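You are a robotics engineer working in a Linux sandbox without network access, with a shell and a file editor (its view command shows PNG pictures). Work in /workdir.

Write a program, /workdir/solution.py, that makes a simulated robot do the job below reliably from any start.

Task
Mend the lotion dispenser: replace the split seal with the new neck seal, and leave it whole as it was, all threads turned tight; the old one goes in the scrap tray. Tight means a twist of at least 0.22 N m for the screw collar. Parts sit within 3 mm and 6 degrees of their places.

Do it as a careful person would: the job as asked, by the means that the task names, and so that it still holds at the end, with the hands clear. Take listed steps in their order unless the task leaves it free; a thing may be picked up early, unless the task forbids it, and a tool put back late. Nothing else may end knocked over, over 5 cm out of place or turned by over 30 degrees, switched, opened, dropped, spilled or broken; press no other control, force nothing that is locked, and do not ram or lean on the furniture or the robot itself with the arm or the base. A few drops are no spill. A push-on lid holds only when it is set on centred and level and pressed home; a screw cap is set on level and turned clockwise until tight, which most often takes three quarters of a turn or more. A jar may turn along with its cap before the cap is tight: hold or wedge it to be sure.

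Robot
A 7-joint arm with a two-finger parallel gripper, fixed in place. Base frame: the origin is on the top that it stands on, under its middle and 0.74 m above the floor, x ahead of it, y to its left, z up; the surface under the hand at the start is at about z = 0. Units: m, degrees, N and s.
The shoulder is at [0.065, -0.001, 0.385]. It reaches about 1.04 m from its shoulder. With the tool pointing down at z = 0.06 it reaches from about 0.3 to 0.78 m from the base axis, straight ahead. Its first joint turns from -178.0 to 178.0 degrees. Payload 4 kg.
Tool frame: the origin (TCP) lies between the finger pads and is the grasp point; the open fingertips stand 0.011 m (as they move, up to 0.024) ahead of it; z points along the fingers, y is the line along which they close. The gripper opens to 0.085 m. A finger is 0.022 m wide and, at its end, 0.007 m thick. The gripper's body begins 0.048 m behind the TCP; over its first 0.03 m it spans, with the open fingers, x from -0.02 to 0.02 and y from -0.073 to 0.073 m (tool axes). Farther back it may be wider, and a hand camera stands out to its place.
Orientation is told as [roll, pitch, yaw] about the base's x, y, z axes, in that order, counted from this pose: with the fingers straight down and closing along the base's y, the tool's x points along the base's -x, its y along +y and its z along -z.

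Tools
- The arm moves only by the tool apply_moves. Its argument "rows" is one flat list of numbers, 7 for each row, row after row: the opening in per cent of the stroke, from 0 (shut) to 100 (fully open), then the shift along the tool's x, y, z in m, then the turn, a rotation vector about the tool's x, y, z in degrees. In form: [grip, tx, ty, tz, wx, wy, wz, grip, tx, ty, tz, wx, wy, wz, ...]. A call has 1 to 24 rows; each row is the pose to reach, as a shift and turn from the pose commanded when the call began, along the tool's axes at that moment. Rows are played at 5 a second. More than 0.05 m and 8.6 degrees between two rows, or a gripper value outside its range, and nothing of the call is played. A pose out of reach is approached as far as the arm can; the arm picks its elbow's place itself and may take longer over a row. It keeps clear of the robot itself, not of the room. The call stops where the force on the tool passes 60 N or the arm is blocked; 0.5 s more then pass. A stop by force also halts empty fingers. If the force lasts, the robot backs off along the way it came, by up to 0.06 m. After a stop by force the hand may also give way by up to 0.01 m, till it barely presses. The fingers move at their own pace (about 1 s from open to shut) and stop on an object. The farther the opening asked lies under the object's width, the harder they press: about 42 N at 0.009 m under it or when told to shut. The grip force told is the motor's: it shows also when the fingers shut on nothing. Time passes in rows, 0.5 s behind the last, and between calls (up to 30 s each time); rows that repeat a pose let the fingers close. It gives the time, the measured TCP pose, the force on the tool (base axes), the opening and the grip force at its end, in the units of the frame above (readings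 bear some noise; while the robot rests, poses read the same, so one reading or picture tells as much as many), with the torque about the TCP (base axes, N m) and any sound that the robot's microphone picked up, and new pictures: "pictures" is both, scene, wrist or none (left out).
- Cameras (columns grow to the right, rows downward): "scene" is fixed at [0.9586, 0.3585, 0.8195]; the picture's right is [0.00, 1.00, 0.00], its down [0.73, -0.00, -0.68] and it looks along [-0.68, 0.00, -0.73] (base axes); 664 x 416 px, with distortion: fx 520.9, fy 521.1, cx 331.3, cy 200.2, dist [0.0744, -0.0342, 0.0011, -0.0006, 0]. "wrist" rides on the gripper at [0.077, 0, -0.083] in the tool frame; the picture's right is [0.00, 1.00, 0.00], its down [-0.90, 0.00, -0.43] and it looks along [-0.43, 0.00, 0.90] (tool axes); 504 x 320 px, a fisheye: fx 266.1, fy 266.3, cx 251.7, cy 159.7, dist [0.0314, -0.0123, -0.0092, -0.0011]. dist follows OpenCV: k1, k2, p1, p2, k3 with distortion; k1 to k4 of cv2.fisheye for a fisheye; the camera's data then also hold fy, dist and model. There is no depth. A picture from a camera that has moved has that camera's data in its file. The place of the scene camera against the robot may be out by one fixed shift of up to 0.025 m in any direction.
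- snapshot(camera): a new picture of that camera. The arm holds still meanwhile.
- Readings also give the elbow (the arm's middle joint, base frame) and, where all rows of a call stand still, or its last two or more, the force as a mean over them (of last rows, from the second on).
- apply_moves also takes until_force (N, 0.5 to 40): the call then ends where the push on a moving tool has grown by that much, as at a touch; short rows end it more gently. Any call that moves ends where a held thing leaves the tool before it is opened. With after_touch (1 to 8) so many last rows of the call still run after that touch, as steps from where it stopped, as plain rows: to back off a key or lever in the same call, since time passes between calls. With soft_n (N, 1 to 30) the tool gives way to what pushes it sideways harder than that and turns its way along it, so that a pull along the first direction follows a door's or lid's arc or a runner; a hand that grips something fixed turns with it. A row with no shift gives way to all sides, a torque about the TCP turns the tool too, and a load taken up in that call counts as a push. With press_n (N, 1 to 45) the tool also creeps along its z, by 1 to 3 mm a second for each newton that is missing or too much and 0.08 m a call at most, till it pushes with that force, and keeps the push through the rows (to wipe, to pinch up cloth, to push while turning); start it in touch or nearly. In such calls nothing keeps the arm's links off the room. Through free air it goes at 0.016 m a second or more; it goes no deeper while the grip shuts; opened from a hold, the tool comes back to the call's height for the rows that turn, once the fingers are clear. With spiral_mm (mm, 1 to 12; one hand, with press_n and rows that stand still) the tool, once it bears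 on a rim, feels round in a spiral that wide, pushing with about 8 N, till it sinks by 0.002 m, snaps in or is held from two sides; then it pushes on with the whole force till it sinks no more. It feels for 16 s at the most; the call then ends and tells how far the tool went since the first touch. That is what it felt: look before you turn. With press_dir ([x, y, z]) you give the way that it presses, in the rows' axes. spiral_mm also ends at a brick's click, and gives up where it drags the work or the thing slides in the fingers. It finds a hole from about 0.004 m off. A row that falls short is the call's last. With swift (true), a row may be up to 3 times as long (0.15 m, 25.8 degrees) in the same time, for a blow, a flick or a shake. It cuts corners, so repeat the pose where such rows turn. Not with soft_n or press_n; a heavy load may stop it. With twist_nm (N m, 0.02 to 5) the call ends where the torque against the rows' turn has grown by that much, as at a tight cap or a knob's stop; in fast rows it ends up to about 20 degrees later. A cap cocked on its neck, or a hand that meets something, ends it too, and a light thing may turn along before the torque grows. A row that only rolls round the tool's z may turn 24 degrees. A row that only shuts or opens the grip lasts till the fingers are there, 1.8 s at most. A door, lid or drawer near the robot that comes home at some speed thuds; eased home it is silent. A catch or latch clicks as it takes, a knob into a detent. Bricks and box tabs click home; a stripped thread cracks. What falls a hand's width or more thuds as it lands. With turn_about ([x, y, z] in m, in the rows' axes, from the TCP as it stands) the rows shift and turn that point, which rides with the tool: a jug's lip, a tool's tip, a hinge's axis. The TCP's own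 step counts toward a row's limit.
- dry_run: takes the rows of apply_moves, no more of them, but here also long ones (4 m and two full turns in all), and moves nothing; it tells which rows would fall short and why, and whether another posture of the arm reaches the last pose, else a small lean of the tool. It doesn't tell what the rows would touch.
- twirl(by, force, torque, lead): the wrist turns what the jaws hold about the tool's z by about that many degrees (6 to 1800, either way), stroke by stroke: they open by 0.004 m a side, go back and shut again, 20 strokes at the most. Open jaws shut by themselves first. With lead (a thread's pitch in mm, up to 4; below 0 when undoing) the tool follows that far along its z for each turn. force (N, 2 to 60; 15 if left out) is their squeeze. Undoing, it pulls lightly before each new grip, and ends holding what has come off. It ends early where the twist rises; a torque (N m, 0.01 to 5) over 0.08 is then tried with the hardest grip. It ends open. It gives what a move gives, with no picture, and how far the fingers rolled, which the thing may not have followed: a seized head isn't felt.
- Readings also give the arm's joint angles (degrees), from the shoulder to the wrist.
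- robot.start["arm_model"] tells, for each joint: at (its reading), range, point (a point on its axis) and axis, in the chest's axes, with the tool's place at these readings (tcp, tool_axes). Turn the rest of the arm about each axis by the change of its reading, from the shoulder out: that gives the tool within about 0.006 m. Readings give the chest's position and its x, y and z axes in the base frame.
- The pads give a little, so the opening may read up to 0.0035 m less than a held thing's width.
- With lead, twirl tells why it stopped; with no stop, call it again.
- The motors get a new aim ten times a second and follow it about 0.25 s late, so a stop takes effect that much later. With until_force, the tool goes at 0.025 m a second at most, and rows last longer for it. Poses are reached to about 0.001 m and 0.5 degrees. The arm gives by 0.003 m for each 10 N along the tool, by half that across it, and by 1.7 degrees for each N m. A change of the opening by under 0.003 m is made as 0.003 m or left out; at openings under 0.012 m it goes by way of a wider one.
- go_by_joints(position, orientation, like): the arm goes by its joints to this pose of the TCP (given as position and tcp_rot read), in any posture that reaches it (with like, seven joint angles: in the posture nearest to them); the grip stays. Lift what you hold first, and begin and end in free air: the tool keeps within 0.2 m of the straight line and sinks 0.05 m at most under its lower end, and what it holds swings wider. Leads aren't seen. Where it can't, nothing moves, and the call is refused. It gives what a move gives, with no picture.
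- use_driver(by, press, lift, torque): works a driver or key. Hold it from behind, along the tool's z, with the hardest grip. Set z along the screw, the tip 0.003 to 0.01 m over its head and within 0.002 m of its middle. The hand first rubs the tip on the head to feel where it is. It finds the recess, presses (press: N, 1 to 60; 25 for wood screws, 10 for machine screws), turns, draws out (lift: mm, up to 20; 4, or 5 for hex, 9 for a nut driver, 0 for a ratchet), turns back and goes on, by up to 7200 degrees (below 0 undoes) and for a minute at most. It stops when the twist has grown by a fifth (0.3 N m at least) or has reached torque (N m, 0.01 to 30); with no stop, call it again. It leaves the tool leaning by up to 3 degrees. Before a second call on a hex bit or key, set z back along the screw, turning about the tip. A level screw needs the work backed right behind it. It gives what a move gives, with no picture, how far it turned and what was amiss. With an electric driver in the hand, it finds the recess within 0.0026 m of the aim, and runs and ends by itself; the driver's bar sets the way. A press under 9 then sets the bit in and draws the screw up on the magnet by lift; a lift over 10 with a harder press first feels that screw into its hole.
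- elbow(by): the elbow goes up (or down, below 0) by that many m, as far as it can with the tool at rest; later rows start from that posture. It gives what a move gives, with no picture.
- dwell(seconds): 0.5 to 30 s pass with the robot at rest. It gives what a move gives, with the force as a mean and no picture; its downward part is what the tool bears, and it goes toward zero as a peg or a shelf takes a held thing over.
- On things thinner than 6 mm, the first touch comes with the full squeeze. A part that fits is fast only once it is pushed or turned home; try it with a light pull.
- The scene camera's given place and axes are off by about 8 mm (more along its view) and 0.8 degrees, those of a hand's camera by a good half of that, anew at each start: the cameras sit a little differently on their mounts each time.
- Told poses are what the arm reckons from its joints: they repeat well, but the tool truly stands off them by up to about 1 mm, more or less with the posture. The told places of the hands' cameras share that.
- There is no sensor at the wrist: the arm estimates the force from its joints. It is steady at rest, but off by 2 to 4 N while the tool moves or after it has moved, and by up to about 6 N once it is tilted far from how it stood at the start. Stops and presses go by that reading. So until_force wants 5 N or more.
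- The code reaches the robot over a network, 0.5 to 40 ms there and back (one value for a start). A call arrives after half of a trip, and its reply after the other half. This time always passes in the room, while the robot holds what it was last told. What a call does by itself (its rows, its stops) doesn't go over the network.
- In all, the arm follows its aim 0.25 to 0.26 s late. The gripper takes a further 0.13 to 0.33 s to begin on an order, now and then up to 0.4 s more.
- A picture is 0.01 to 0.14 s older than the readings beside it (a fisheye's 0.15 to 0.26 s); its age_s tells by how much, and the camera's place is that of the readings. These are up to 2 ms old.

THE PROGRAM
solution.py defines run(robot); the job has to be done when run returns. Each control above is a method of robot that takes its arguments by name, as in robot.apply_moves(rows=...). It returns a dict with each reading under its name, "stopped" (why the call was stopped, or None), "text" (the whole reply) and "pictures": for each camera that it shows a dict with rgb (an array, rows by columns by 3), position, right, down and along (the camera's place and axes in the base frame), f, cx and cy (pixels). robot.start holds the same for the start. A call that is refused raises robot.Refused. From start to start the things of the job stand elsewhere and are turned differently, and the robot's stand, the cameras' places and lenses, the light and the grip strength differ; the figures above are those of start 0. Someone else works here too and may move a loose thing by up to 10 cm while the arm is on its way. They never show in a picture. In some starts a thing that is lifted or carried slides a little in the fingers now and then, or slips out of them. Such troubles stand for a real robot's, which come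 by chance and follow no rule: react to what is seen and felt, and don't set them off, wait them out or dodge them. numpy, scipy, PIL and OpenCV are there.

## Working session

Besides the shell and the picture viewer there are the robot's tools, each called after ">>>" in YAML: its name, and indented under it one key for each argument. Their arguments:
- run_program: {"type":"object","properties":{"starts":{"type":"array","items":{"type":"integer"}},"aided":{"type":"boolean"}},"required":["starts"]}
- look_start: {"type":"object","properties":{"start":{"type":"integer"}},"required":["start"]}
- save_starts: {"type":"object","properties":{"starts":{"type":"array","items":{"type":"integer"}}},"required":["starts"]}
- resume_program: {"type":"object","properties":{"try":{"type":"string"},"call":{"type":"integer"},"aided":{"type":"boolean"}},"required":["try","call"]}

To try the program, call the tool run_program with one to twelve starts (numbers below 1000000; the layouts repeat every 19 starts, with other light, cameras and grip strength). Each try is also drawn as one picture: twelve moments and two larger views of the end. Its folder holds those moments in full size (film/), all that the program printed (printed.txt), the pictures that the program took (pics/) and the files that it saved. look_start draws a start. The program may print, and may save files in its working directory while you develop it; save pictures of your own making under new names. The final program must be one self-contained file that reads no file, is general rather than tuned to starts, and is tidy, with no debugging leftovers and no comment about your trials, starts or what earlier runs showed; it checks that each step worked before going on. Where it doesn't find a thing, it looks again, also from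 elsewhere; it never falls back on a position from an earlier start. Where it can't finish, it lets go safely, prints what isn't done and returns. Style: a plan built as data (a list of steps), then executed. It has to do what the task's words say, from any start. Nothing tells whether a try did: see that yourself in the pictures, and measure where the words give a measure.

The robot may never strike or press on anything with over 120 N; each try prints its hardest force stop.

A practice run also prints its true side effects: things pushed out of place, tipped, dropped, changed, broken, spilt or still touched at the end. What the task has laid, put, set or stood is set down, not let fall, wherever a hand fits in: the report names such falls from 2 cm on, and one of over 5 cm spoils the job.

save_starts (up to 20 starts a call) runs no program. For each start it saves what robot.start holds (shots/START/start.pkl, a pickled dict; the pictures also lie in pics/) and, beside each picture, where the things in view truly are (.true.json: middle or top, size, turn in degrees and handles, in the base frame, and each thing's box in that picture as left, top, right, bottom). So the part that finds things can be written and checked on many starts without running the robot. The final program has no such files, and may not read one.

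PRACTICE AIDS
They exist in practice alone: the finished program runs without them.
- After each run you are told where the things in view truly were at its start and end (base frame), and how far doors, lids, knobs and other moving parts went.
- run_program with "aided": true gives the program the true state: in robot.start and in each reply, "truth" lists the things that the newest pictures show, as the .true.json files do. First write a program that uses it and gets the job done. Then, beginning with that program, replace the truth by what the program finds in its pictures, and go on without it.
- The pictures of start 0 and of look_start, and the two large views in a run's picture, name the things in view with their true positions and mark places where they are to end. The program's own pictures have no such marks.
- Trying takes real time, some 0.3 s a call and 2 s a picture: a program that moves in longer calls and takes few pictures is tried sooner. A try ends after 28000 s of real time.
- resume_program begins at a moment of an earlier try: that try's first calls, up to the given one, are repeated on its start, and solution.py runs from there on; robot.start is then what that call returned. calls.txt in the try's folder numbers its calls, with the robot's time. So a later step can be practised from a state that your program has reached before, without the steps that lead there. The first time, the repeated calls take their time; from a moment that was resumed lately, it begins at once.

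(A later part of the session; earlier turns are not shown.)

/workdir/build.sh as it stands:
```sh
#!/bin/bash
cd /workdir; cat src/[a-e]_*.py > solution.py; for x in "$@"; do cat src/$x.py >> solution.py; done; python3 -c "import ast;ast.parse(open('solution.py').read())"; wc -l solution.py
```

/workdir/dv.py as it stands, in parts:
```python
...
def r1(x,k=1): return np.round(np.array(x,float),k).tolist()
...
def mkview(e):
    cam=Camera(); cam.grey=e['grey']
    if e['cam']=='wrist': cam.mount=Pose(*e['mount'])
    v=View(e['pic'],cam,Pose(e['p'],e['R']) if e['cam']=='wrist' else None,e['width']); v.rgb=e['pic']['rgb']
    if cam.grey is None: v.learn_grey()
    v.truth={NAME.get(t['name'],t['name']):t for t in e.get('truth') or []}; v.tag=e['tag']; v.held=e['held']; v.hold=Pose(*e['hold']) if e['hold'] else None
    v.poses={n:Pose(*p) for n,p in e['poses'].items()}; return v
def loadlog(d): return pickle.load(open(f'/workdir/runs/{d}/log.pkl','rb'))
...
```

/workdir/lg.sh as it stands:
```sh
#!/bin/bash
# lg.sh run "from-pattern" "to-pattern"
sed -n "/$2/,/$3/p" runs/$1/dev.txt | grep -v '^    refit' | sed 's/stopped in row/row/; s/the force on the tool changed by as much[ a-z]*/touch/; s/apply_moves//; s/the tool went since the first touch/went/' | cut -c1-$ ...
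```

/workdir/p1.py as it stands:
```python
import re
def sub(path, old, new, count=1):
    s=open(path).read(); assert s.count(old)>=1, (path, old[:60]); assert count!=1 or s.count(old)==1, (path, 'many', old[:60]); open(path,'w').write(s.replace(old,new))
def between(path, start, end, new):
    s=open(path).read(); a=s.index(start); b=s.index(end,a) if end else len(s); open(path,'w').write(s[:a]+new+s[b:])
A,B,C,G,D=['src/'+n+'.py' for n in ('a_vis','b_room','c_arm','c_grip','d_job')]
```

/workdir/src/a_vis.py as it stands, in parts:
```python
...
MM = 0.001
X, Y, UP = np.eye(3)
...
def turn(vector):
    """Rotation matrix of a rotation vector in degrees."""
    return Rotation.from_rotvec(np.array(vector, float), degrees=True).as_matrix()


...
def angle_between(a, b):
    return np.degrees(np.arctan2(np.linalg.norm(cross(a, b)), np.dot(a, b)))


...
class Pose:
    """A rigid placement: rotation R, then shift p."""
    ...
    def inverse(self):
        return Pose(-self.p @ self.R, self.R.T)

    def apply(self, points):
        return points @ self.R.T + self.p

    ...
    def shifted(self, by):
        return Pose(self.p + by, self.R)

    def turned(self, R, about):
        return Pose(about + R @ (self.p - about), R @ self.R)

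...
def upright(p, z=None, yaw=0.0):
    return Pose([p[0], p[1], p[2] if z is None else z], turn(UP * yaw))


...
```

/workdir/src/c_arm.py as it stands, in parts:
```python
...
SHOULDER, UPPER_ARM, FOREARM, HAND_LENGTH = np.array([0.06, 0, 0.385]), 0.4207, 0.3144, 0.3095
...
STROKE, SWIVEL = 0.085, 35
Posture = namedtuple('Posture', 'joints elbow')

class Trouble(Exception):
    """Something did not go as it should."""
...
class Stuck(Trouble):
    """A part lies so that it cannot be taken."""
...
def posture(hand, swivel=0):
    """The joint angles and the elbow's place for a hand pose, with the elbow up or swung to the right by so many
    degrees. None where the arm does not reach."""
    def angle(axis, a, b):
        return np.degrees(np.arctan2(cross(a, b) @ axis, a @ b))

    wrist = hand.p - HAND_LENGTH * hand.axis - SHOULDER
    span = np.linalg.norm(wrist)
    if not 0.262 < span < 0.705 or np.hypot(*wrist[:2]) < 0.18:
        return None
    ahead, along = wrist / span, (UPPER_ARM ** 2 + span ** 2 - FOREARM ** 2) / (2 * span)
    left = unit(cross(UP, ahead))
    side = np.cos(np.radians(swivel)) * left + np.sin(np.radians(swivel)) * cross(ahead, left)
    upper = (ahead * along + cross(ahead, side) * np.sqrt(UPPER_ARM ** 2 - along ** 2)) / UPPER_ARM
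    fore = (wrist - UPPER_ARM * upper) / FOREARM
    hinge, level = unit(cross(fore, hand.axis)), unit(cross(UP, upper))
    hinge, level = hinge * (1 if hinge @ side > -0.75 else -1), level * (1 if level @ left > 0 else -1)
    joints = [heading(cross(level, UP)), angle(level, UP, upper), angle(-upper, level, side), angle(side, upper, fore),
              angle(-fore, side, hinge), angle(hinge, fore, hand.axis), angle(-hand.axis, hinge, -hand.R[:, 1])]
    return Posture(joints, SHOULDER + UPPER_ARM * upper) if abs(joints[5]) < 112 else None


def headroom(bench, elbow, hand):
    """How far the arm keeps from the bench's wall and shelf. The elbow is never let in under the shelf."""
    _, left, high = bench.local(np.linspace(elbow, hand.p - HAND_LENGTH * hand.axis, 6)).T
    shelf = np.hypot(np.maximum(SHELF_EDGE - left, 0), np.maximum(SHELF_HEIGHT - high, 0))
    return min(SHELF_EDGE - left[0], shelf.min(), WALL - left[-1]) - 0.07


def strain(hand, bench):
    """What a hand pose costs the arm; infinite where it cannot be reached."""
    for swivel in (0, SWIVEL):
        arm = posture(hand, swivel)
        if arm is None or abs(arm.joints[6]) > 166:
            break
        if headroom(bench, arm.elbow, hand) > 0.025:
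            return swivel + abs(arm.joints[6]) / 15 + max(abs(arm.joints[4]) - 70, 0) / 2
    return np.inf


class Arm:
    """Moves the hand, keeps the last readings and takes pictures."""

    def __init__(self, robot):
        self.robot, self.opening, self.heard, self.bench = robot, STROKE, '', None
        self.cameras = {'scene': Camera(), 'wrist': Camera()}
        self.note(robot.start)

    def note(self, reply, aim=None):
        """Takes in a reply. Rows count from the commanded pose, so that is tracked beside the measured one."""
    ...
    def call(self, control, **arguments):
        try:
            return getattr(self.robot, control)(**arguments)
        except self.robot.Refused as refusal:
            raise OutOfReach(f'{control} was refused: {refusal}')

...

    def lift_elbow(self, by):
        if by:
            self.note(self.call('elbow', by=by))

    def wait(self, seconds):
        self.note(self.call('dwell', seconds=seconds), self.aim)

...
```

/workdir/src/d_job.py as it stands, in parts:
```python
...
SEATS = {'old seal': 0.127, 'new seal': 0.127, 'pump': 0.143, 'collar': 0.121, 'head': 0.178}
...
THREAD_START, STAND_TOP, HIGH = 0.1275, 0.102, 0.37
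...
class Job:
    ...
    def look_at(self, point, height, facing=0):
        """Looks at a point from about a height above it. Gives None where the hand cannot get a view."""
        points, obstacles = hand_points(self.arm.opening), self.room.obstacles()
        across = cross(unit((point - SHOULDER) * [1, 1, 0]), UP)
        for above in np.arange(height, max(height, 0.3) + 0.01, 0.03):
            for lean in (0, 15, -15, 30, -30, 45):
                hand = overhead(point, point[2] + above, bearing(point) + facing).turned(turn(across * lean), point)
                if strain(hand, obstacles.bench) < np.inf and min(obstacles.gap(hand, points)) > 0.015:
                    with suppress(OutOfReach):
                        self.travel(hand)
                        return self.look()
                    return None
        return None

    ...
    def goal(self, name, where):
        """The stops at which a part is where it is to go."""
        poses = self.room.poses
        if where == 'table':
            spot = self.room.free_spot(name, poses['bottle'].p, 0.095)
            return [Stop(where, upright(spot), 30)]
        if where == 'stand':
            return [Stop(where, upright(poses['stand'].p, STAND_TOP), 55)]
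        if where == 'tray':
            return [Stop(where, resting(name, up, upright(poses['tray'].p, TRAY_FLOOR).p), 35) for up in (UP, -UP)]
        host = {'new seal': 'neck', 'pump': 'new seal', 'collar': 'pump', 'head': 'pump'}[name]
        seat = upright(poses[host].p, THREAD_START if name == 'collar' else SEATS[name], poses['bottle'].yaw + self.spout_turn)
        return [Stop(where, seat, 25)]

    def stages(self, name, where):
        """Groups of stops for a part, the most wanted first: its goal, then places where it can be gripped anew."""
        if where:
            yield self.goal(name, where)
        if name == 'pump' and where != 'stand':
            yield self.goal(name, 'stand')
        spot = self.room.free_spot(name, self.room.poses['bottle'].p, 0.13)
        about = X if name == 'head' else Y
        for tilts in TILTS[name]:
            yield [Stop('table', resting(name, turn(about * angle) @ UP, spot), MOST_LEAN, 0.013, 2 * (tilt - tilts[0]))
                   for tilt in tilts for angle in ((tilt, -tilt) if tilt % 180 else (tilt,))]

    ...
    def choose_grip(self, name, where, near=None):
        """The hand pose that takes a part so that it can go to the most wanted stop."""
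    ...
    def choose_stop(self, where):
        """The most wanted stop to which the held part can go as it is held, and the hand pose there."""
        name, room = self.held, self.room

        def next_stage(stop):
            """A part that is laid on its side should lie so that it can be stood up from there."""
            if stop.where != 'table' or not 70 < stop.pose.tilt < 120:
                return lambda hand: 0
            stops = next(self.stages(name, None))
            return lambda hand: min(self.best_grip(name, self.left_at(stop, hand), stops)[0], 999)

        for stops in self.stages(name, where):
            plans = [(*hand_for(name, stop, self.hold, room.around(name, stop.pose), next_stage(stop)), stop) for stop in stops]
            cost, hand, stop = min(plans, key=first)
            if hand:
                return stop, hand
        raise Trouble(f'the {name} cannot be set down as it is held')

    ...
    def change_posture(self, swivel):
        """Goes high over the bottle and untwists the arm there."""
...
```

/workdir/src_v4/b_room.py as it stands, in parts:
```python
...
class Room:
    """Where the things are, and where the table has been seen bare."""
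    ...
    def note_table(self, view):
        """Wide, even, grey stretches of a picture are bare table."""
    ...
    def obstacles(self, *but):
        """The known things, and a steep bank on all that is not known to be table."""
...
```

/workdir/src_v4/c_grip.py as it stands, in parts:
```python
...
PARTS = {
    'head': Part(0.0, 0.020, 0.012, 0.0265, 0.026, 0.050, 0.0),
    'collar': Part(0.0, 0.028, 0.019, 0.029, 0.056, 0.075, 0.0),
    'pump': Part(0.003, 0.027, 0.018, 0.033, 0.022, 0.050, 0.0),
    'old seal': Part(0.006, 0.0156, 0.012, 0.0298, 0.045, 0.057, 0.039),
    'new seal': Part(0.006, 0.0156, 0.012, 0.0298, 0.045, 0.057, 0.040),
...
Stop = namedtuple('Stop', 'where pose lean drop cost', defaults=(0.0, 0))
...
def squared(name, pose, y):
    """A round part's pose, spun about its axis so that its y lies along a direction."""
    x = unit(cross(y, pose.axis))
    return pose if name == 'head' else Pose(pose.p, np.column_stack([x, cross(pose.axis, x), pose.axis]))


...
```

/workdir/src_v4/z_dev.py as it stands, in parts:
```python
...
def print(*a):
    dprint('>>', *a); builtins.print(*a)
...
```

```bash
cd /workdir && grep "refit head" runs/034_start307/dev.txt | tail -40 | awk '{print $3,$NF}' | tr '\n' ';' | cut -c1-600; cat > p10.py <<'EOF'
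from p1 import *
sub(C, """            return swivel + abs(arm.joints[6]) / 15 + max(abs(arm.joints[4]) - 70, 0) / 2
""", """            bend, twist, pitch, roll = np.abs(arm.joints[3:])
            cramp = 4 * max(bend - 137, 0) + 2 * max(42 - bend, 0) + max(twist - 70, 0) / 2 + 2 * max(pitch - 104, 0)
            return swivel + roll / 15 + cramp
""")
sub(D, """        host = {'new seal': 'neck', 'pump': 'new seal', 'collar': 'pump', 'head': 'pump'}[name]
        seat = upright(poses[host].p, THREAD_START if name == 'collar' else SEATS[name], poses['bottle'].yaw + self.spout_turn)
        return [Stop(where, seat, 25)]
""", """        stack = [poses[host].p for host in ('neck', 'old seal', 'new seal', 'pump') if host != name and host in poses]
        axis = [p for p in stack if np.linalg.norm((p - stack[0])[:2]) < 0.008][-1]
        height = THREAD_START if name == 'collar' else SEATS[name]
        return [Stop(where, upright(axis, height, poses['bottle'].yaw + self.spout_turn), 25)]
""")
sub(D, """        if name == 'pump' and where != 'stand':
            yield self.goal(name, 'stand')
""", """        if name == 'pump':
            yield from (self.goal(name, holder) for holder in ('stand', 'bottle') if holder != where)
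""")
sub(D, "raise Trouble(f'the {name} cannot be set down as it is held')", "raise Stuck(f'the {name} cannot be set down as it is held')")
EOF
python3 p10.py; grep -n "SWIVEL" src/*.py
```

```text
0.99 36.0;0.58 22.8;0.63 27.0;0.65 30.5;0.99 36.0;0.99 36.0;0.64 44.3;0.62 46.3;0.57 53.3;0.99 36.0;0.56 46.2;0.44 24.9;0.46 27.7;0.48 37.1;0.52 41.7;0.78 54.9;0.78 54.9;0.78 54.9;0.55 63.3;0.77 54.9;0.88 54.8;0.54 37.3;0.57 41.4;0.61 46.3;0.88 54.8;0.88 54.8;0.58 62.8;0.58 66.9;0.50 74.2;0.88 54.8;0.74 44.9;0.49 24.6;0.52 32.8;0.57 36.5;0.74 44.9;0.74 44.9;0.55 52.9;0.52 56.2;0.49 63.9;0.75 45.0;
src/c_arm.py:7:STROKE, SWIVEL = 0.085, 35
src/c_arm.py:70:    for swivel in (0, SWIVEL):
src/d_job.py:382:        self.change_posture(SWIVEL * (strain(goal, self.room.bench) > SWIVEL or not self.arm.fell_short))
src/d_job.py:398:                arm.lift_elbow(0.3 * (strain(arm.aim, self.room.bench) < SWIVEL))
```

```bash
cd /workdir && cat > p11.py <<'EOF'
from p1 import *
sub(C, "Posture = namedtuple('Posture', 'joints elbow')", "Posture = namedtuple('Posture', 'joints elbow swivel')")
sub(C, "Posture(joints, SHOULDER + UPPER_ARM * upper) if", "Posture(joints, SHOULDER + UPPER_ARM * upper, swivel) if")
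between(C, "def strain(hand, bench):", "class Arm:", '''def clear_posture(hand, bench):
    """The posture in which the arm reaches a hand pose and keeps off the bench, if there is one."""
    for swivel in (0, SWIVEL):
        arm = posture(hand, swivel)
        if arm is None or abs(arm.joints[6]) > 166:
            break
        if headroom(bench, arm.elbow, hand) > 0.025:
            return arm
    return None


def strain(hand, bench):
    """What a hand pose costs the arm: more near the ends of its joints, and infinite where it cannot be reached."""
    arm = clear_posture(hand, bench)
    if arm is None:
        return np.inf
    bend, twist, pitch, roll = np.abs(arm.joints[3:])
    cramp = 4 * max(bend - 137, 0) + 2 * max(42 - bend, 0) + max(twist - 70, 0) / 2 + 2 * max(pitch - 104, 0)
    return arm.swivel + roll / 15 + cramp


''')
sub(D, """        self.change_posture(SWIVEL * (strain(goal, self.room.bench) > SWIVEL or not self.arm.fell_short))
""", """        wanted = clear_posture(goal, self.room.bench)
        self.change_posture(wanted.swivel if wanted and self.arm.fell_short else SWIVEL)
""")
sub(D, """                arm.lift_elbow(0.3 * (strain(arm.aim, self.room.bench) < SWIVEL))
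""", """                arm.lift_elbow()
""")
between(C, "    def lift_elbow(self, by):", "    def wait(", '''    def lift_elbow(self):
        """Brings the elbow back to the top, where the shelf allows that."""
        arm = clear_posture(self.aim, self.bench)
        if arm and not arm.swivel:
            self.note(self.call('elbow', by=0.3))

''')
sub(D, "if strain(hand, obstacles.bench) < np.inf and min(", "if clear_posture(hand, obstacles.bench) and min(")
EOF
python3 p11.py; cat > e37.py <<'EOF'
# nominal plans on logged layouts, with slides in the fingers
from dv import *
from collections import Counter
for run in sys.argv[1:]:
    log=loadlog(run); V=[mkview(e) for e in log[:7]]
    job=Job.__new__(Job); job.room=room=Room(); job.held=None; job.spout_turn=0
    for v in V[:6]: v.camera=V[6].camera; room.note_table(v)
    room.bench=V[6].poses['nest']; out=[]; seen=set()
    for e in log:
        if not e['tag'].endswith('locate') or e['tag'] in seen or e['tag'].startswith('turn'): continue
        seen.add(e['tag']); name=[n for n in PARTS if e['tag'].startswith(n)][0]
        where=[w for w in ('table','stand','tray','bottle') if (name+' '+w)[:12]==e['tag'][:-7]][0]
        room.poses={n:Pose(*p) for n,p in e['poses'].items()}; job.held=None
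        pose=room.poses[name]; h=job.choose_grip(name,where); hold=squared(name,pose,-h.R[:,1]).inverse()*h; del room.poses[name]; job.held=name; res=''
        for tilt,dz in ((0,0),(-3,0),(3,0),(-7,2),(7,2),(-14,3),(14,3)):
            part=(h*hold.inverse()).turned(turn(h.R[:,1]*tilt),pose.apply(PARTS[name].middle*UP)).shifted(-dz*MM*UP); job.hold=part.inverse()*h
            try: st,hp=job.choose_stop(where); res+='.' if st.where==where else st.where[0]
            except Trouble: res+='X'
        out.append(f'{name[:3]}{where[0]}{angle_between(h.axis,-UP):.0f}'+(res if res!='.'*7 else ''))
    print(run[4:],r1(room.bench.p[:2],2),' '.join(out),flush=True)
EOF
(python3 e37.py $(cd runs; ls -d 033*) 034_start306 034_start307 034_start308 > v/a.txt 2>&1 &) ; python3 e37.py $(cd runs; ls -d 034*|tail -9) ; sleep 15; cat v/a.txt
```

```text
start309 [0.24, 0.47] heat0 colt0 pums0 oldt5..t.t.. newb5 pumb0 colb0 heab0
start310 [0.45, 0.01] heat0 colt0 pums10...b.b.
start311 [0.45, 0.06] heat0 colt0 pums5.b.b... oldt0 newb0 pumb5 colb0 heab0
start312 [0.4, 0.11] heat0 colt0 pums10.b.b.b. oldt0 newb0 pumb10 colb0 heab0
start313 [0.17, 0.54] heat0 colt0 pums0 oldt15....t.t newb0 pumb0 colb0 heab0
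start314 [0.45, 0.11] heat0 colt0 pums5 oldt0 newb0 pumb5 colb0 heab0
start315 [0.5, 0.16] heat0 colt0 pums0 oldt0 newb0 pumb0 colb0 heab0
start316 [0.24, 0.54] heat0 colt0 pums0 oldt10....t.t newb0 pumb0 colb0 heab0
start317 [0.45, 0.01] heat0 colt0 pums10...b.b. oldt0 newb0 pumb10 colb0 heab0
start300 [0.45, 0.01] heat0 colt0 pums10...b.b. oldt0 newb0 pumb10 colb0 heab0
start301 [0.4, 0.11] heat0 colt0 pums10.b.b.b. oldt0 newb0 pumb10 colb0 heab0
start302 [0.31, 0.4] heat0 colt0 pums0 oldt5 newb0 pumb0 colb0 heab0
start303 [0.55, 0.21] heat0 colt0 pums0 oldt5 newb0 pumb0 colb0 heab0
start304 [0.31, 0.32] heat0 colt0 pums5 oldt0 newb0 pumb5 colb0 heab0
start305 [0.5, 0.16] heat0 colt0 pums0 oldt5 newb0 pumb0 colb0 heab0
start306 [0.38, 0.4] heat0 colt0 pums0 oldt20....t.t newb0 pumb0 colb0 heab0
start307 [0.31, 0.39] heat0 colt0 pums0 oldt0 newb0 pumb0 colb0 heab0
start308 [0.45, 0.11] heat0 colt0 pums5 oldt0 newb0 pumb5 colb0 heab0
```

```bash
cd /workdir && sed -i 's/cramp = 4 \* max(bend - 137, 0)/cramp = 5 * max(bend - 135, 0)/' src/c_arm.py && python3 e37.py 034_start310 034_start311 034_start312 034_start314 033_start304; for s in 306 311 315; do grep -B3 -A12 "slipped" runs/034_start$s/dev.txt | grep -v refit | cut -c1-160; echo; done
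```

```text
start310 [0.45, 0.01] heat0 colt0 pums10...b.b.
start311 [0.45, 0.06] heat0 colt0 pums10...b... oldt0 newb0 pumb10 colb0 heab0
start312 [0.4, 0.11] heat0 colt0 pums15...b.b. oldt0 newb0 pumb15 colb0 heab0
start314 [0.45, 0.11] heat0 colt0 pums5 oldt0 newb0 pumb5 colb0 heab0
start304 [0.31, 0.32] heat0 colt0 pums5 oldt0 newb0 pumb5 colb0 heab0
    check_hold [11] collar in hand [0.8, 0.4, 27.6] [0.8, 0.3, 0.2] sc 0.74 w 0.0555 f 32.8 
    choose_stop table tilt 0 lean 1U roll 4 strain 0 at [404.0, 205.0, 28.0]
    #60 151.0 apply_moves stopped in row 8: the held thing left the tool; the commande {'heard': 'thud'} [0.4043, 0.2087, 0.2427] [0.4, 1.8, -0.6] 0.0042
>>   collar: it has slipped out of the fingers
    recover #65 held None [404.0, 208.0, 287.0]
    inspect [17] #89 collar True [377.3, 263.3, 0.0] tilt 0 
    choose_grip collar lean 0U roll -105 strain 7 at [377.0, 263.0, 29.0]
    measure [18] collar 0.88 [377.1, 263.6, 0.0] 
    choose_grip collar lean 0U roll -105 strain 7 at [377.0, 264.0, 29.0]
    check_hold [19] collar in hand [1.2, 0.4, 26.9] [-0.3, 0.5, -0.2] sc 0.88 w 0.0551 f 32.6 
    choose_stop table tilt 0 lean 1U roll -2 strain 0 at [403.0, 205.0, 27.0]
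    check_hold [20] collar in hand [0.5, 0.3, 27.4] [-0.3, 0.3, -0.2] sc 0.81 w 0.0551 f 32.0 
    lower 1.7

    choose_stop stand tilt 0 lean 5D roll 1 strain 0 at [289.0, 61.0, 135.0]
    check_hold [16] pump in hand [1.0, 0.1, 32.7] [0.2, -5.2, -0.4] sc 0.70 w 0.0216 f 27.4 
    #92 193.4 apply_moves stopped in row 10: the held thing left the tool; the command {} [0.2897, 0.0618, 0.1732] [-0.3, 0.3, 1.4] 0.0
>>   pump: it has slipped out of the fingers
    recover #96 held None [294.0, 63.0, 218.0]
    inspect [22] #118 pump True [289.6, 58.8, 102.0] tilt 0 
    choose_grip pump lean 5D roll 0 strain 0 at [291.0, 59.0, 135.0]
    measure [23] pump 0.80 [289.9, 59.0, 102.0] 
    choose_grip pump lean 5D roll 0 strain 0 at [291.0, 59.0, 135.0]
    check_hold [24] pump in hand [1.2, 0.0, 32.3] [0.1, -5.4, 0.1] sc 0.67 w 0.0219 f 28.0 
    choose_stop stand tilt 0 lean 5D roll 0 strain 0 at [289.0, 61.0, 134.0]
    check_hold [25] pump in hand [0.9, 0.1, 32.2] [0.1, -5.2, 0.1] sc 0.63 w 0.0219 f 27.3 
    #138 290.1 apply_moves stopped in row 7: the force on the tool changed by as much a {} [0.2901, 0.0609, 0.1347] [2.1, -2.3, -0.6] 0.0219
    lower 0.6

    measure [18] old seal 0.96 [499.9, 158.2, 127.0] 
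    choose_grip old seal lean 0D roll -0 strain 0 at [500.0, 158.0, 157.0]
    #110 214.0 apply_moves stopped in row 1: the held thing left the tool; the commande {} [0.4999, 0.1581, 0.1885] [0.5, -2.5, -0.2] 0.0392
>>   old seal: it has slipped out of the fingers
    recover #114 held None [500.0, 158.0, 233.0]
    inspect [24] #136 old seal True [500.7, 158.4, 127.0] tilt 0 
    choose_grip old seal lean 0U roll -0 strain 0 at [501.0, 158.0, 157.0]
    measure [25] old seal 0.96 [500.7, 158.4, 127.0] 
    choose_grip old seal lean 0U roll -0 strain 0 at [501.0, 158.0, 157.0]
    check_hold [26] old seal in hand [-0.6, 0.5, 30.1] [-0.3, -0.0, 0.1] sc 0.88 w 0.0403 f 4.5 
    choose_stop tray tilt 0 lean 0D roll -30 strain 2 at [737.0, 155.0, 34.0]
    choose_stop tray tilt 0 lean 0D roll -30 strain 2 at [736.0, 157.0, 34.0]
    check_hold [28] old seal in hand [-0.7, 0.3, 29.9] [-0.3, -0.3, 0.1] sc 0.79 w 0.0403 f 4.1 
```

```bash
cd /workdir && ./build.sh z_dev y_inject
```

```text
1932 solution.py
```

>>> run_program:
  starts: [213,214,215,216,217,218,219,220,221,222,223,310]
  aided: true

```text
start 213: the program ran to its end; ended at 1474 s after 800 calls; force stops 0; side effects: none; picture: runs/035_start213/film.png
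truly, at the start (base frame, m): neck seal middle [0.511, -0.112, 0.008], turned 65.0 degrees; lotion pump middle [0.45, 0.11, 0.12], turned 0.0 degrees; screw collar middle [0.45, 0.11, 0.135], turned 0.0 degrees; pump head middle [0.47, 0.11, 0.189], turned 0.0 degrees; scrap top [0.715, 0.195, 0.004], turned 30.0 degrees; bulk lotion bottle middle [0.45, 0.11, 0.069], turned 0.0 degrees
truly, at the end (base frame, m): lotion pump middle [0.451, 0.109, 0.119], turned -116.0 degrees; screw collar middle [0.451, 0.109, 0.135], turned 177.0 degrees; pump head middle [0.47, 0.109, 0.189], turned -1.0 degrees; split seal middle [0.714, 0.197, 0.012], turned 25.0 degrees; scrap top [0.713, 0.198, 0.004], turned 31.0 degrees; bulk lotion bottle middle [0.451, 0.109, 0.069], turned 0.0 degrees; scrap tray middle [0.713, 0.198, 0.011], turned 31.0 degrees
  collar: injected drop
  pump: injected drop
  old seal: injected drop
  pump: injected drop
  head: injected drop
The dispenser is mended.

start 214: the program ran to its end; ended at 549 s after 311 calls; force stops 0; side effects: none; picture: runs/035_start214/film.png
truly, at the start (base frame, m): neck seal middle [0.329, 0.662, 0.008], turned 50.0 degrees; lotion pump middle [0.24, 0.467, 0.12], turned 45.0 degrees; screw collar middle [0.24, 0.467, 0.135], turned 45.0 degrees; pump head middle [0.254, 0.481, 0.189], turned 45.0 degrees; scrap top [0.494, 0.578, 0.004], turned 42.0 degrees; bulk lotion bottle middle [0.24, 0.467, 0.069], turned 45.0 degrees
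truly, at the end (base frame, m): neck seal middle [0.329, 0.662, 0.008], turned 50.0 degrees; lotion pump middle [0.24, 0.466, 0.12], turned 45.0 degrees; screw collar middle [-0.203, 0.598, 0.028], turned -32.0 degrees; pump head middle [0.374, 0.349, 0.011], turned 33.0 degrees; split seal middle [0.24, 0.466, 0.135], turned 45.0 degrees; scrap top [0.494, 0.578, 0.004], turned 42.0 degrees
  head: injected drop
  collar: it has slipped out of the fingers
  collar: the hand cannot get at the collar
  collar: the hand cannot get at the collar
Stopped: the hand cannot get at the collar. Not done: unscrew the collar; lift the pump into its stand; put the split seal in the scrap tray; look at the open neck; fit the new seal; put the pump back; set the collar on; turn the collar tight; look at the stem; press the head on.

start 215: the program ran to its end; ended at 688 s after 403 calls; force stops 0; side effects: none; picture: runs/035_start215/film.png
truly, at the start (base frame, m): neck seal middle [0.577, -0.072, 0.008], turned 110.0 degrees; lotion pump middle [0.45, 0.01, 0.12], turned 0.0 degrees; screw collar middle [0.45, 0.01, 0.135], turned 0.0 degrees; pump head middle [0.47, 0.01, 0.189], turned 0.0 degrees; scrap top [0.677, -0.061, 0.004], turned 98.0 degrees; bulk lotion bottle middle [0.45, 0.01, 0.069], turned 0.0 degrees
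truly, at the end (base frame, m): lotion pump middle [0.449, 0.01, 0.119], turned -1.0 degrees; screw collar middle [0.45, 0.01, 0.135], turned 116.0 degrees; pump head middle [0.469, 0.009, 0.189], turned -1.0 degrees; split seal middle [0.678, -0.06, 0.012], turned -10.0 degrees; scrap top [0.677, -0.061, 0.004], turned 98.0 degrees; bulk lotion bottle middle [0.45, 0.01, 0.069], turned -1.0 degrees; scrap tray middle [0.677, -0.061, 0.011], turned 98.0 degrees; dispenser leaflet middle [0.716, 0.263, 0.133], turned -4.0 degrees
  new seal: injected drop
  collar: injected drop
  head: injected drop
The dispenser is mended.

start 216: the program ran to its end; ended at 568 s after 310 calls; force stops 0; side effects: none; picture: runs/035_start216/film.png
truly, at the start (base frame, m): neck seal middle [0.577, -0.088, 0.008], turned 32.0 degrees; lotion pump middle [0.45, 0.06, 0.12], turned 0.0 degrees; screw collar middle [0.45, 0.06, 0.135], turned 0.0 degrees; pump head middle [0.47, 0.06, 0.189], turned 0.0 degrees; scrap top [0.682, 0.072, 0.004], turned -44.0 degrees; bulk lotion bottle middle [0.45, 0.06, 0.069], turned 0.0 degrees
truly, at the end (base frame, m): lotion pump middle [0.451, 0.06, 0.119], turned -1.0 degrees; screw collar middle [0.451, 0.059, 0.135], turned 126.0 degrees; pump head middle [0.471, 0.059, 0.189], turned 0.0 degrees; split seal middle [0.683, 0.073, 0.012], turned -2.0 degrees; scrap top [0.682, 0.072, 0.004], turned -44.0 degrees; bulk lotion bottle middle [0.451, 0.059, 0.069], turned 0.0 degrees; scrap tray middle [0.682, 0.072, 0.011], turned -44.0 degrees; dispenser leaflet middle [0.638, 0.348, 0.133], turned 1.0 degrees
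  head: injected drop
The dispenser is mended.

start 217: the program ran to its end; ended at 1175 s after 672 calls; force stops 0; side effects: none; picture: runs/035_start217/film.png
truly, at the start (base frame, m): neck seal middle [0.543, -0.022, 0.008], turned -74.0 degrees; lotion pump middle [0.4, 0.11, 0.12], turned 0.0 degrees; screw collar middle [0.4, 0.11, 0.135], turned 0.0 degrees; pump head middle [0.42, 0.11, 0.189], turned 0.0 degrees; scrap top [0.669, 0.127, 0.004], turned -176.0 degrees; bulk lotion bottle middle [0.4, 0.11, 0.069], turned 0.0 degrees
truly, at the end (base frame, m): lotion pump middle [0.4, 0.109, 0.119], turned 0.0 degrees; screw collar middle [0.401, 0.109, 0.135], turned -70.0 degrees; pump head middle [0.42, 0.109, 0.189], turned -1.0 degrees; split seal middle [0.669, 0.12, 0.012], turned -66.0 degrees; scrap top [0.668, 0.118, 0.004], turned -174.0 degrees; bulk lotion bottle middle [0.401, 0.109, 0.069], turned -1.0 degrees; scrap tray middle [0.668, 0.118, 0.011], turned -174.0 degrees
  head: injected drop
  head: the head does not go down into its place
  old seal: injected drop
  head: injected drop
  head: it has slipped out of the fingers
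The dispenser is mended.

start 218: the program ran to its end; ended at 501 s after 280 calls; force stops 0; side effects: none; picture: runs/035_start218/film.png
truly, at the start (base frame, m): neck seal middle [0.285, 0.628, 0.008], turned -98.0 degrees; lotion pump middle [0.17, 0.537, 0.12], turned 45.0 degrees; screw collar middle [0.17, 0.537, 0.135], turned 45.0 degrees; pump head middle [0.184, 0.551, 0.189], turned 45.0 degrees; scrap top [0.428, 0.663, 0.004], turned 71.0 degrees
truly, at the end (base frame, m): neck seal middle [0.285, 0.628, 0.008], turned -98.0 degrees; lotion pump middle [0.17, 0.537, 0.12], turned 45.0 degrees; screw collar middle [-0.198, 0.75, 0.027], turned -53.0 degrees; pump head middle [0.312, 0.434, 0.011], turned 60.0 degrees; split seal middle [0.17, 0.537, 0.135], turned 45.0 degrees; scrap top [0.428, 0.663, 0.004], turned 71.0 degrees
  collar: injected drop
  collar: the hand cannot get at the collar
  collar: the hand cannot get at the collar
Stopped: the hand cannot get at the collar. Not done: unscrew the collar; lift the pump into its stand; put the split seal in the scrap tray; look at the open neck; fit the new seal; put the pump back; set the collar on; turn the collar tight; look at the stem; press the head on.

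start 219: the program ran to its end; ended at 756 s after 402 calls; force stops 0; side effects: none; picture: runs/035_start219/film.png
truly, at the start (base frame, m): neck seal middle [0.532, -0.077, 0.008], turned -34.0 degrees; lotion pump middle [0.45, 0.11, 0.12], turned 0.0 degrees; screw collar middle [0.45, 0.11, 0.135], turned 0.0 degrees; pump head middle [0.47, 0.11, 0.189], turned 0.0 degrees; scrap top [0.729, 0.105, 0.004], turned 23.0 degrees; bulk lotion bottle middle [0.45, 0.11, 0.069], turned 0.0 degrees
truly, at the end (base frame, m): lotion pump middle [0.45, 0.11, 0.119], turned -19.0 degrees; screw collar middle [0.45, 0.11, 0.135], turned 128.0 degrees; pump head middle [0.469, 0.11, 0.189], turned -1.0 degrees; split seal middle [0.731, 0.104, 0.012], turned -51.0 degrees; scrap top [0.729, 0.105, 0.004], turned 23.0 degrees; bulk lotion bottle middle [0.45, 0.11, 0.069], turned -1.0 degrees; dispenser leaflet middle [0.673, 0.323, 0.133], turned -2.0 degrees; scrap tray middle [0.729, 0.105, 0.011], turned 23.0 degrees
  pump: injected drop
The dispenser is mended.

start 220: the program ran to its end; ended at 1092 s after 618 calls; force stops 0; side effects: none; picture: runs/035_start220/film.png
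truly, at the start (base frame, m): neck seal middle [0.623, 0.035, 0.008], turned -124.0 degrees; lotion pump middle [0.5, 0.16, 0.12], turned 0.0 degrees; screw collar middle [0.5, 0.16, 0.135], turned 0.0 degrees; pump head middle [0.52, 0.16, 0.189], turned 0.0 degrees; scrap top [0.735, 0.157, 0.004], turned -136.0 degrees; bulk lotion bottle middle [0.5, 0.16, 0.069], turned 0.0 degrees
truly, at the end (base frame, m): lotion pump middle [0.5, 0.159, 0.119], turned 178.0 degrees; screw collar middle [0.501, 0.159, 0.135], turned 130.0 degrees; pump head middle [0.52, 0.159, 0.189], turned 0.0 degrees; split seal middle [0.736, 0.156, 0.012], turned -37.0 degrees; scrap top [0.735, 0.157, 0.004], turned -136.0 degrees; bulk lotion bottle middle [0.501, 0.159, 0.069], turned 0.0 degrees; scrap tray middle [0.735, 0.157, 0.011], turned -136.0 degrees
  head: injected drop
  pump: injected drop
  new seal: injected drop
The dispenser is mended.

start 221: the program ran to its end; ended at 787 s after 422 calls; force stops 0; side effects: lp seal old was dropped, not set down; picture: runs/035_start221/film.png
truly, at the start (base frame, m): neck seal middle [0.457, 0.565, 0.008], turned -15.0 degrees; lotion pump middle [0.24, 0.537, 0.12], turned 45.0 degrees; screw collar middle [0.24, 0.537, 0.135], turned 45.0 degrees; pump head middle [0.254, 0.551, 0.189], turned 45.0 degrees; scrap top [0.367, 0.662, 0.004], turned 37.0 degrees
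truly, at the end (base frame, m): neck seal middle [0.457, 0.565, 0.008], turned -15.0 degrees; lotion pump middle [0.127, 0.423, 0.079], turned 55.0 degrees; screw collar middle [0.265, 0.349, 0.014], turned -147.0 degrees; pump head middle [0.383, 0.434, 0.011], turned 54.0 degrees; split seal middle [0.323, 0.612, 0.02], turned 13.0 degrees; scrap top [0.367, 0.662, 0.004], turned 37.0 degrees; dispenser leaflet middle [0.225, 0.819, 0.133], turned 53.0 degrees; bulk lotion bottle middle [0.24, 0.537, 0.069], turned 45.0 degrees
  old seal: injected drop
Stopped: the old seal is not to be seen. Not done: put the split seal in the scrap tray; look at the open neck; fit the new seal; put the pump back; set the collar on; turn the collar tight; look at the stem; press the head on.

start 222: the simulator could not run this start; take another

start 223: the program ran to its end; ended at 1203 s after 679 calls; force stops 0; side effects: none; picture: runs/035_start223/film.png
truly, at the start (base frame, m): neck seal middle [0.574, -0.028, 0.008], turned -119.0 degrees; lotion pump middle [0.45, 0.06, 0.12], turned 0.0 degrees; screw collar middle [0.45, 0.06, 0.135], turned 0.0 degrees; pump head middle [0.47, 0.06, 0.189], turned 0.0 degrees; scrap top [0.683, 0.094, 0.004], turned 163.0 degrees
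truly, at the end (base frame, m): lotion pump middle [0.45, 0.059, 0.119], turned -52.0 degrees; screw collar middle [0.451, 0.059, 0.135], turned -23.0 degrees; pump head middle [0.47, 0.059, 0.189], turned -1.0 degrees; split seal middle [0.685, 0.095, 0.012], turned 28.0 degrees; scrap top [0.683, 0.094, 0.004], turned 163.0 degrees; bulk lotion bottle middle [0.451, 0.059, 0.069], turned 0.0 degrees; scrap tray middle [0.683, 0.094, 0.011], turned 163.0 degrees
  head: injected drop
  collar: injected drop
  pump: injected drop
  collar: injected drop
  head: injected drop
The dispenser is mended.

start 310: the program ran to its end; ended at 781 s after 446 calls; force stops 0; side effects: none; picture: runs/035_start310/film.png
truly, at the start (base frame, m): neck seal middle [0.577, -0.072, 0.008], turned 110.0 degrees; lotion pump middle [0.45, 0.01, 0.12], turned 0.0 degrees; screw collar middle [0.45, 0.01, 0.135], turned 0.0 degrees; pump head middle [0.47, 0.01, 0.189], turned 0.0 degrees; scrap top [0.677, -0.061, 0.004], turned 98.0 degrees; bulk lotion bottle middle [0.45, 0.01, 0.069], turned 0.0 degrees
truly, at the end (base frame, m): lotion pump middle [0.449, 0.009, 0.119], turned -1.0 degrees; screw collar middle [0.45, 0.009, 0.135], turned 112.0 degrees; pump head middle [0.469, 0.009, 0.189], turned -1.0 degrees; split seal middle [0.678, -0.061, 0.012], turned 6.0 degrees; scrap top [0.677, -0.061, 0.004], turned 98.0 degrees; bulk lotion bottle middle [0.45, 0.009, 0.069], turned -1.0 degrees; scrap tray middle [0.677, -0.061, 0.011], turned 98.0 degrees; dispenser leaflet middle [0.716, 0.263, 0.133], turned -4.0 degrees
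  head: injected drop
  old seal: injected drop
The dispenser is mended.
```

```bash
cd /workdir; grep -h INJECT runs/035*/dev.txt | cut -c1-120; ./lg.sh 035_start214 "== unscrew" "cpu" 170; ./lg.sh 035_start218 "== unscrew" "cpu" 170; ./lg.sh 035_start221 "== put the split" "cpu" 170
```

```text
INJECT collar #65 from [0.05, -0.01, 0.24] to [0.31, -0.055, 0.014] tilt 180
INJECT pump #266 from [-0.1, -0.0, 0.29] to [-0.136, 0.052, 0.017] tilt 80
INJECT old seal #386 from [0.17, 0.05, 0.19] to [0.13, 0.082, 0.008] tilt 180
INJECT pump #523 from [-0.03, 0.0, 0.29] to [-0.149, -0.051, 0.017] tilt 79
INJECT head #733 from [-0.04, -0.16, 0.12] to [-0.032, -0.167, 0.011] tilt 0
INJECT head #48 from [-0.01, -0.15, 0.24] to [-0.204, -0.149, 0.009] tilt 101
INJECT new seal #147 from [0.13, -0.08, 0.09] to [0.13, -0.082, 0.008] tilt 0
INJECT collar #246 from [-0.06, -0.11, 0.24] to [-0.067, -0.173, 0.014] tilt 0
INJECT head #338 from [0.0, -0.16, 0.15] to [-0.001, -0.182, 0.011] tilt 0
INJECT head #247 from [-0.0, -0.16, 0.09] to [0.023, -0.168, 0.011] tilt 0
INJECT head #38 from [-0.0, -0.1, 0.24] to [-0.047, -0.146, 0.009] tilt 101
INJECT old seal #260 from [0.23, 0.01, 0.19] to [0.142, 0.103, 0.008] tilt 180
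INJECT head #465 from [0.07, -0.22, 0.24] to [0.091, -0.219, 0.011] tilt 0
INJECT collar #88 from [-0.06, 0.08, 0.24] to [-0.108, 0.411, 0.027] tilt 90
INJECT pump #93 from [-0.13, 0.0, 0.29] to [-0.167, -0.037, 0.02] tilt 86
INJECT head #39 from [-0.0, -0.1, 0.24] to [-0.048, -0.255, 0.009] tilt 101
INJECT pump #183 from [-0.13, 0.0, 0.29] to [-0.111, -0.057, 0.017] tilt 79
INJECT new seal #342 from [0.1, -0.11, 0.19] to [0.114, -0.016, 0.008] tilt 180
INJECT old seal #114 from [0.12, -0.0, 0.19] to [0.111, -0.006, 0.02] tilt 61
INJECT head #38 from [0.0, -0.06, 0.24] to [-0.036, -0.272, 0.009] tilt 101
INJECT collar #158 from [-0.05, -0.13, 0.24] to [-0.057, -0.123, 0.014] tilt 180
INJECT pump #286 from [-0.16, 0.0, 0.29] to [-0.127, 0.06, 0.017] tilt 79
INJECT collar #492 from [-0.09, -0.22, 0.2] to [-0.103, -0.28, 0.014] tilt 0
INJECT head #613 from [0.01, -0.13, 0.24] to [0.024, -0.127, 0.011] tilt 0
INJECT head #39 from [-0.0, -0.16, 0.24] to [-0.324, -0.099, 0.009] tilt 101
INJECT old seal #249 from [0.1, -0.03, 0.19] to [0.038, -0.012, 0.133] tilt 31
== unscrew the collar #145 t=240.9
    choose_grip collar lean 0D roll -0 strain 0 at [240.0, 466.0, 150.0]
    measure [31] collar 0.71 [239.9, 466.0, 121.0] err [-0.1, 0.0, 0.0] tilt 0.0/0
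    choose_grip collar lean 0D roll 0 strain 0 at [240.0, 466.0, 150.0]
    #154 312.3 twirl it has come off its thread and is still held {'fingers rolled': -740.0} [0.2396, 0.4663, 0.1621] [1.0, 0.6, -2.1] 0.056
    check_hold [32] collar in hand [1.3, 0.4, 28.5] [0.8, 0.4, -0.3] sc 0.73 w 0.056 f 27.2 err [-0.4, -1.2, 1.8] tilt 0.2/0
    choose_stop table tilt 0 lean 1U roll -76 strain 5 at [64.0, 525.0, 29.0]
    #163 326.9  row 4: the held thing left the tool; the commande {'heard': 'thud'} [0.0639, 0.5249, 0.2438] [0.5, 1.1, -0.6] 0.0452
>>   collar: it has slipped out of the fingers
    recover #168 held None [64.0, 524.0, 289.0]
    inspect [38] #216 collar True [-210.4, 585.4, 28.2] tilt 90 err [-0.1, -0.7, 0.2] tilt 90.0/90
>>   collar: the hand cannot get at the collar
    recover #218 held None [-167.0, 506.0, 127.0]
    inspect [44] #263 collar True [-210.5, 585.3, 28.2] tilt 90 err [-0.2, -0.8, 0.2] tilt 90.1/90
>>   collar: the hand cannot get at the collar
    recover #265 held None [-165.0, 506.0, 129.0]
    inspect [50] #310 collar True [-210.4, 585.3, 28.2] tilt 90 err [-0.1, -0.8, 0.2] tilt 90.1/90
>> Stopped: the hand cannot get at the collar. Not done: unscrew the collar; lift the pump into its stand; put the split seal in the scrap tray; look at the open neck; fi
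cpu 64 calls 311 headroom (np.float64(0.021), 250)
== unscrew the collar #66 t=103.9
    choose_grip collar lean 0D roll -0 strain 0 at [170.0, 537.0, 150.0]
    measure [16] collar 0.78 [169.7, 537.0, 121.0] err [0.7, 0.0, 0.0] tilt 0.0/0
    choose_grip collar lean 0D roll 0 strain 0 at [170.0, 537.0, 150.0]
    #76 176.1 twirl it has come off its thread and is still held {'fingers rolled': -740.0} [0.1693, 0.5363, 0.1619] [-0.1, -0.2, -1.1] 0.0549
    check_hold [17] collar in hand [0.2, -0.2, 28.5] [-0.5, -0.5, 0.1] sc 0.80 w 0.0549 f 32.4 err [0.5, -0.6, 1.7] tilt 0.4/0
    choose_stop table tilt 0 lean 1D roll -1 strain 0 at [-20.0, 560.0, 29.0]
INJECT collar #88 from [-0.06, 0.08, 0.24] to [-0.108, 0.411, 0.027] tilt 90
>>   collar: injected drop
    recover #91 held None [70.0, 548.0, 289.0]
    inspect [30] #143 collar True [-209.4, 741.0, 27.2] tilt 90 err [-0.2, -0.5, 0.3] tilt 89.7/90
>>   collar: the hand cannot get at the collar
    recover #145 held None [-170.0, 650.0, 130.0]
    #176 334.4   {'out of reach, approached as far as the arm can': 'row 1 (row 1: joint 4, 6 at its end (1 is at the shoulder); short by 0.01 m and 6.0 degrees)'} [-0.04
    #178 337.1   {'out of reach, approached as far as the arm can': 'row 1 (row 1: joint 4, 6 at its end (1 is at the shoulder); short by 0.008 m and 6.0 degrees)'} [-0.0
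    #179 338.9   {'out of reach, approached as far as the arm can': 'row 1 (row 1: joint 4, 6 at its end (1 is at the shoulder); short by 0.021 m and 0.0 degrees)'} [-0.0
    change_posture #181 (0,)
    inspect [36] #194 collar True [-187.1, 758.6, 27.2] tilt 90 err [-0.2, 0.1, 0.2] tilt 90.0/90
>>   collar: the hand cannot get at the collar
    recover #196 held None [-165.0, 655.0, 129.0]
    #205 399.2   {'out of reach, approached as far as the arm can': 'row 2 (row 2: joint 4, 6 at its end (1 is at the shoulder); short by 0.003 m and 3.0 degrees)'} [-0.0
    inspect [48] #279 collar True [-209.4, 740.8, 27.7] tilt 91 err [-0.2, -0.7, 0.5] tilt 90.7/90
>> Stopped: the hand cannot get at the collar. Not done: unscrew the collar; lift the pump into its stand; put the split seal in the scrap tray; look at the open neck; fi
cpu 43 calls 280 headroom (np.float64(0.018), 260)
== put the split seal in the scrap tray #94 t=197.8
    choose_grip old seal lean 10U roll 0 strain 0 at [239.0, 535.0, 157.0]
    measure [18] old seal 0.93 [239.2, 537.2, 127.0] err [-0.8, 0.2, -0.2] tilt 0.0/0
    choose_grip old seal lean 10U roll 0 strain 0 at [238.0, 534.0, 157.0]
    check_hold [19] old seal in hand [-3.4, -0.5, 31.3] [-0.3, 11.3, -0.0] sc 0.88 w 0.04 f 4.7 err [-1.0, -0.8, -1.7] tilt 1.2/0
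    choose_stop tray tilt 0 lean 11U roll 19 strain 1 at [366.0, 660.0, 35.0]
    #109 217.8   {'heard': 'thud'} [0.3229, 0.618, 0.1873] [1.0, -0.9, 0.0] 0.0508
INJECT old seal #114 from [0.12, -0.0, 0.19] to [0.111, -0.006, 0.02] tilt 61
>>   old seal: injected drop
    recover #117 held None [322.0, 610.0, 232.0]
    inspect [26] #139 old seal False [309.8, 605.0, 20.4]
    #141 275.5   {'out of reach, approached as far as the arm can': 'row 5 (row 5: joint 4 at its end (1 is at the shoulder); short by 0.007 m and 3.0 degrees)'} [0.352, 
    #142 276.3   {'out of reach, approached as far as the arm can': 'row 1 (row 1: joint 4 at its end (1 is at the shoulder); short by 0.009 m and 5.0 degrees)'} [0.3531,
    #143 277.4   {'out of reach, approached as far as the arm can': 'row 1 (row 1: joint 4 at its end (1 is at the shoulder); short by 0.012 m and 0.0 degrees)'} [0.3515,
    change_posture #145 (0,)
    #151 292.9   {'out of reach, approached as far as the arm can': 'row 5 (row 5: joint 4 at its end (1 is at the shoulder); short by 0.001 m and 4.0 degrees)'} [0.5702,
    #152 294.7   {'out of reach, approached as far as the arm can': 'row 2 (row 2: joint 4 at its end (1 is at the shoulder); short by 0.003 m and 6.0 degrees)'} [0.5677,
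    #153 296.6   {'out of reach, approached as far as the arm can': 'row 2 (row 2: joint 4 at its end (1 is at the shoulder); short by 0.035 m and 0.0 degrees)'} [0.5668,
    change_posture #155 (0,)
    #160 312.6   {'out of reach, approached as far as the arm can': 'row 5 (row 5: joint 4 at its end (1 is at the shoulder); short by 0.001 m and 5.0 degrees)'} [0.5701,
    #161 314.2   {'out of reach, approached as far as the arm can': 'row 2 (row 2: joint 4 at its end (1 is at the shoulder); short by 0.003 m and 7.0 degrees)'} [0.5683,
    #162 316.3   {'out of reach, approached as far as the arm can': 'row 2 (row 2: joint 4 at its end (1 is at the shoulder); short by 0.035 m and 0.0 degrees)'} [0.5668,
    change_posture #165 (0,)
    inspect [29] #171 old seal False [663.8, 900.1, 26.0]
    #174 336.0   {'out of reach, approached as far as the arm can': 'row 1 (row 1: joint 4 at its end (1 is at the shoulder); short by 0.003 m and 3.0 degrees)'} [0.5414,
    #175 337.2   {'out of reach, approached as far as the arm can': 'row 1 (row 1: joint 4 at its end (1 is at the shoulder); short by 0.003 m and 4.0 degrees)'} [0.5377,
    #176 339.0   {'out of reach, approached as far as the arm can': 'row 1 (row 1: joint 4 at its end (1 is at the shoulder); short by 0.01 m and 0.0 degrees)'} [0.5367, 
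    change_posture #179 (0,)
    inspect [35] #202 old seal True [130.0, 408.8, 22.6] tilt 86 err [-193.9, -195.5, 3.2] tilt 85.6/61
    choose_grip old seal lean 42D roll -1 strain 32 at [134.0, 410.0, 37.0]
    measure [36] old seal 0.00 [130.7, 417.7, 22.6] err [-194.0, -186.7, 3.2] tilt 85.6/61
    inspect [45] #241 old seal False [309.1, 608.5, 12.6]
    #254 486.6   {'out of reach, approached as far as the arm can': 'row 7 (row 7: joint 4 at its end (1 is at the shoulder); short by 0.007 m and 3.0 degrees)'} [0.3244,
    #255 487.3   {'out of reach, approached as far as the arm can': 'row 1 (row 1: joint 4 at its end (1 is at the shoulder); short by 0.009 m and 6.0 degrees)'} [0.3264,
    #256 488.2   {'out of reach, approached as far as the arm can': 'row 1 (row 1: joint 4 at its end (1 is at the shoulder); short by 0.022 m and 0.0 degrees)'} [0.3258,
    change_posture #258 (0,)
    #264 506.8   {'out of reach, approached as far as the arm can': 'row 5 (row 5: joint 4 at its end (1 is at the shoulder); short by 0.003 m and 7.0 degrees)'} [0.554, 
    #265 507.9   {'out of reach, approached as far as the arm can': 'row 1 (row 1: joint 4 at its end (1 is at the shoulder); short by 0.002 m and 4.0 degrees)'} [0.5532,
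    #266 509.8   {'out of reach, approached as far as the arm can': 'row 2 (row 2: joint 4 at its end (1 is at the shoulder); short by 0.034 m and 0.0 degrees)'} [0.5515,
    change_posture #269 (0,)
    #274 527.7   {'out of reach, approached as far as the arm can': 'row 5 (row 5: joint 4 at its end (1 is at the shoulder); short by 0.003 m and 7.0 degrees)'} [0.5545,
    #275 529.4   {'out of reach, approached as far as the arm can': 'row 2 (row 2: joint 4 at its end (1 is at the shoulder); short by 0.004 m and 7.0 degrees)'} [0.5529,
    #276 531.4   {'out of reach, approached as far as the arm can': 'row 2 (row 2: joint 4 at its end (1 is at the shoulder); short by 0.035 m and 0.0 degrees)'} [0.5518,
    change_posture #279 (0,)
    inspect [51] #285 old seal False [658.0, 932.3, 28.1]
    #288 553.4   {'out of reach, approached as far as the arm can': 'row 3 (row 3: joint 4 at its end (1 is at the shoulder); short by 0.009 m and 3.0 degrees)'} [0.4341,
    #289 554.6   {'out of reach, approached as far as the arm can': 'row 1 (row 1: joint 4 at its end (1 is at the shoulder); short by 0.009 m and 3.0 degrees)'} [0.4242,
    #290 556.5   {'out of reach, approached as far as the arm can': 'row 1 (row 1: joint 4 at its end (1 is at the shoulder); short by 0.01 m and 0.0 degrees)'} [0.4243, 
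    change_posture #292 (0,)
    inspect [57] #318 old seal False [134.1, 422.7, 23.1]
    inspect [69] #364 old seal False [246.6, 453.1, 21.2]
    inspect [72] #376 old seal False [117.3, 420.8, 24.2]
    inspect [78] #407 old seal False [130.5, 442.6, 20.0]
>> Stopped: the old seal is not to be seen. Not done: put the split seal in the scrap tray; look at the open neck; fit the new seal; put the pump back; set the collar on;
cpu 98 calls 422 headroom (np.float64(0.05), 384)
```

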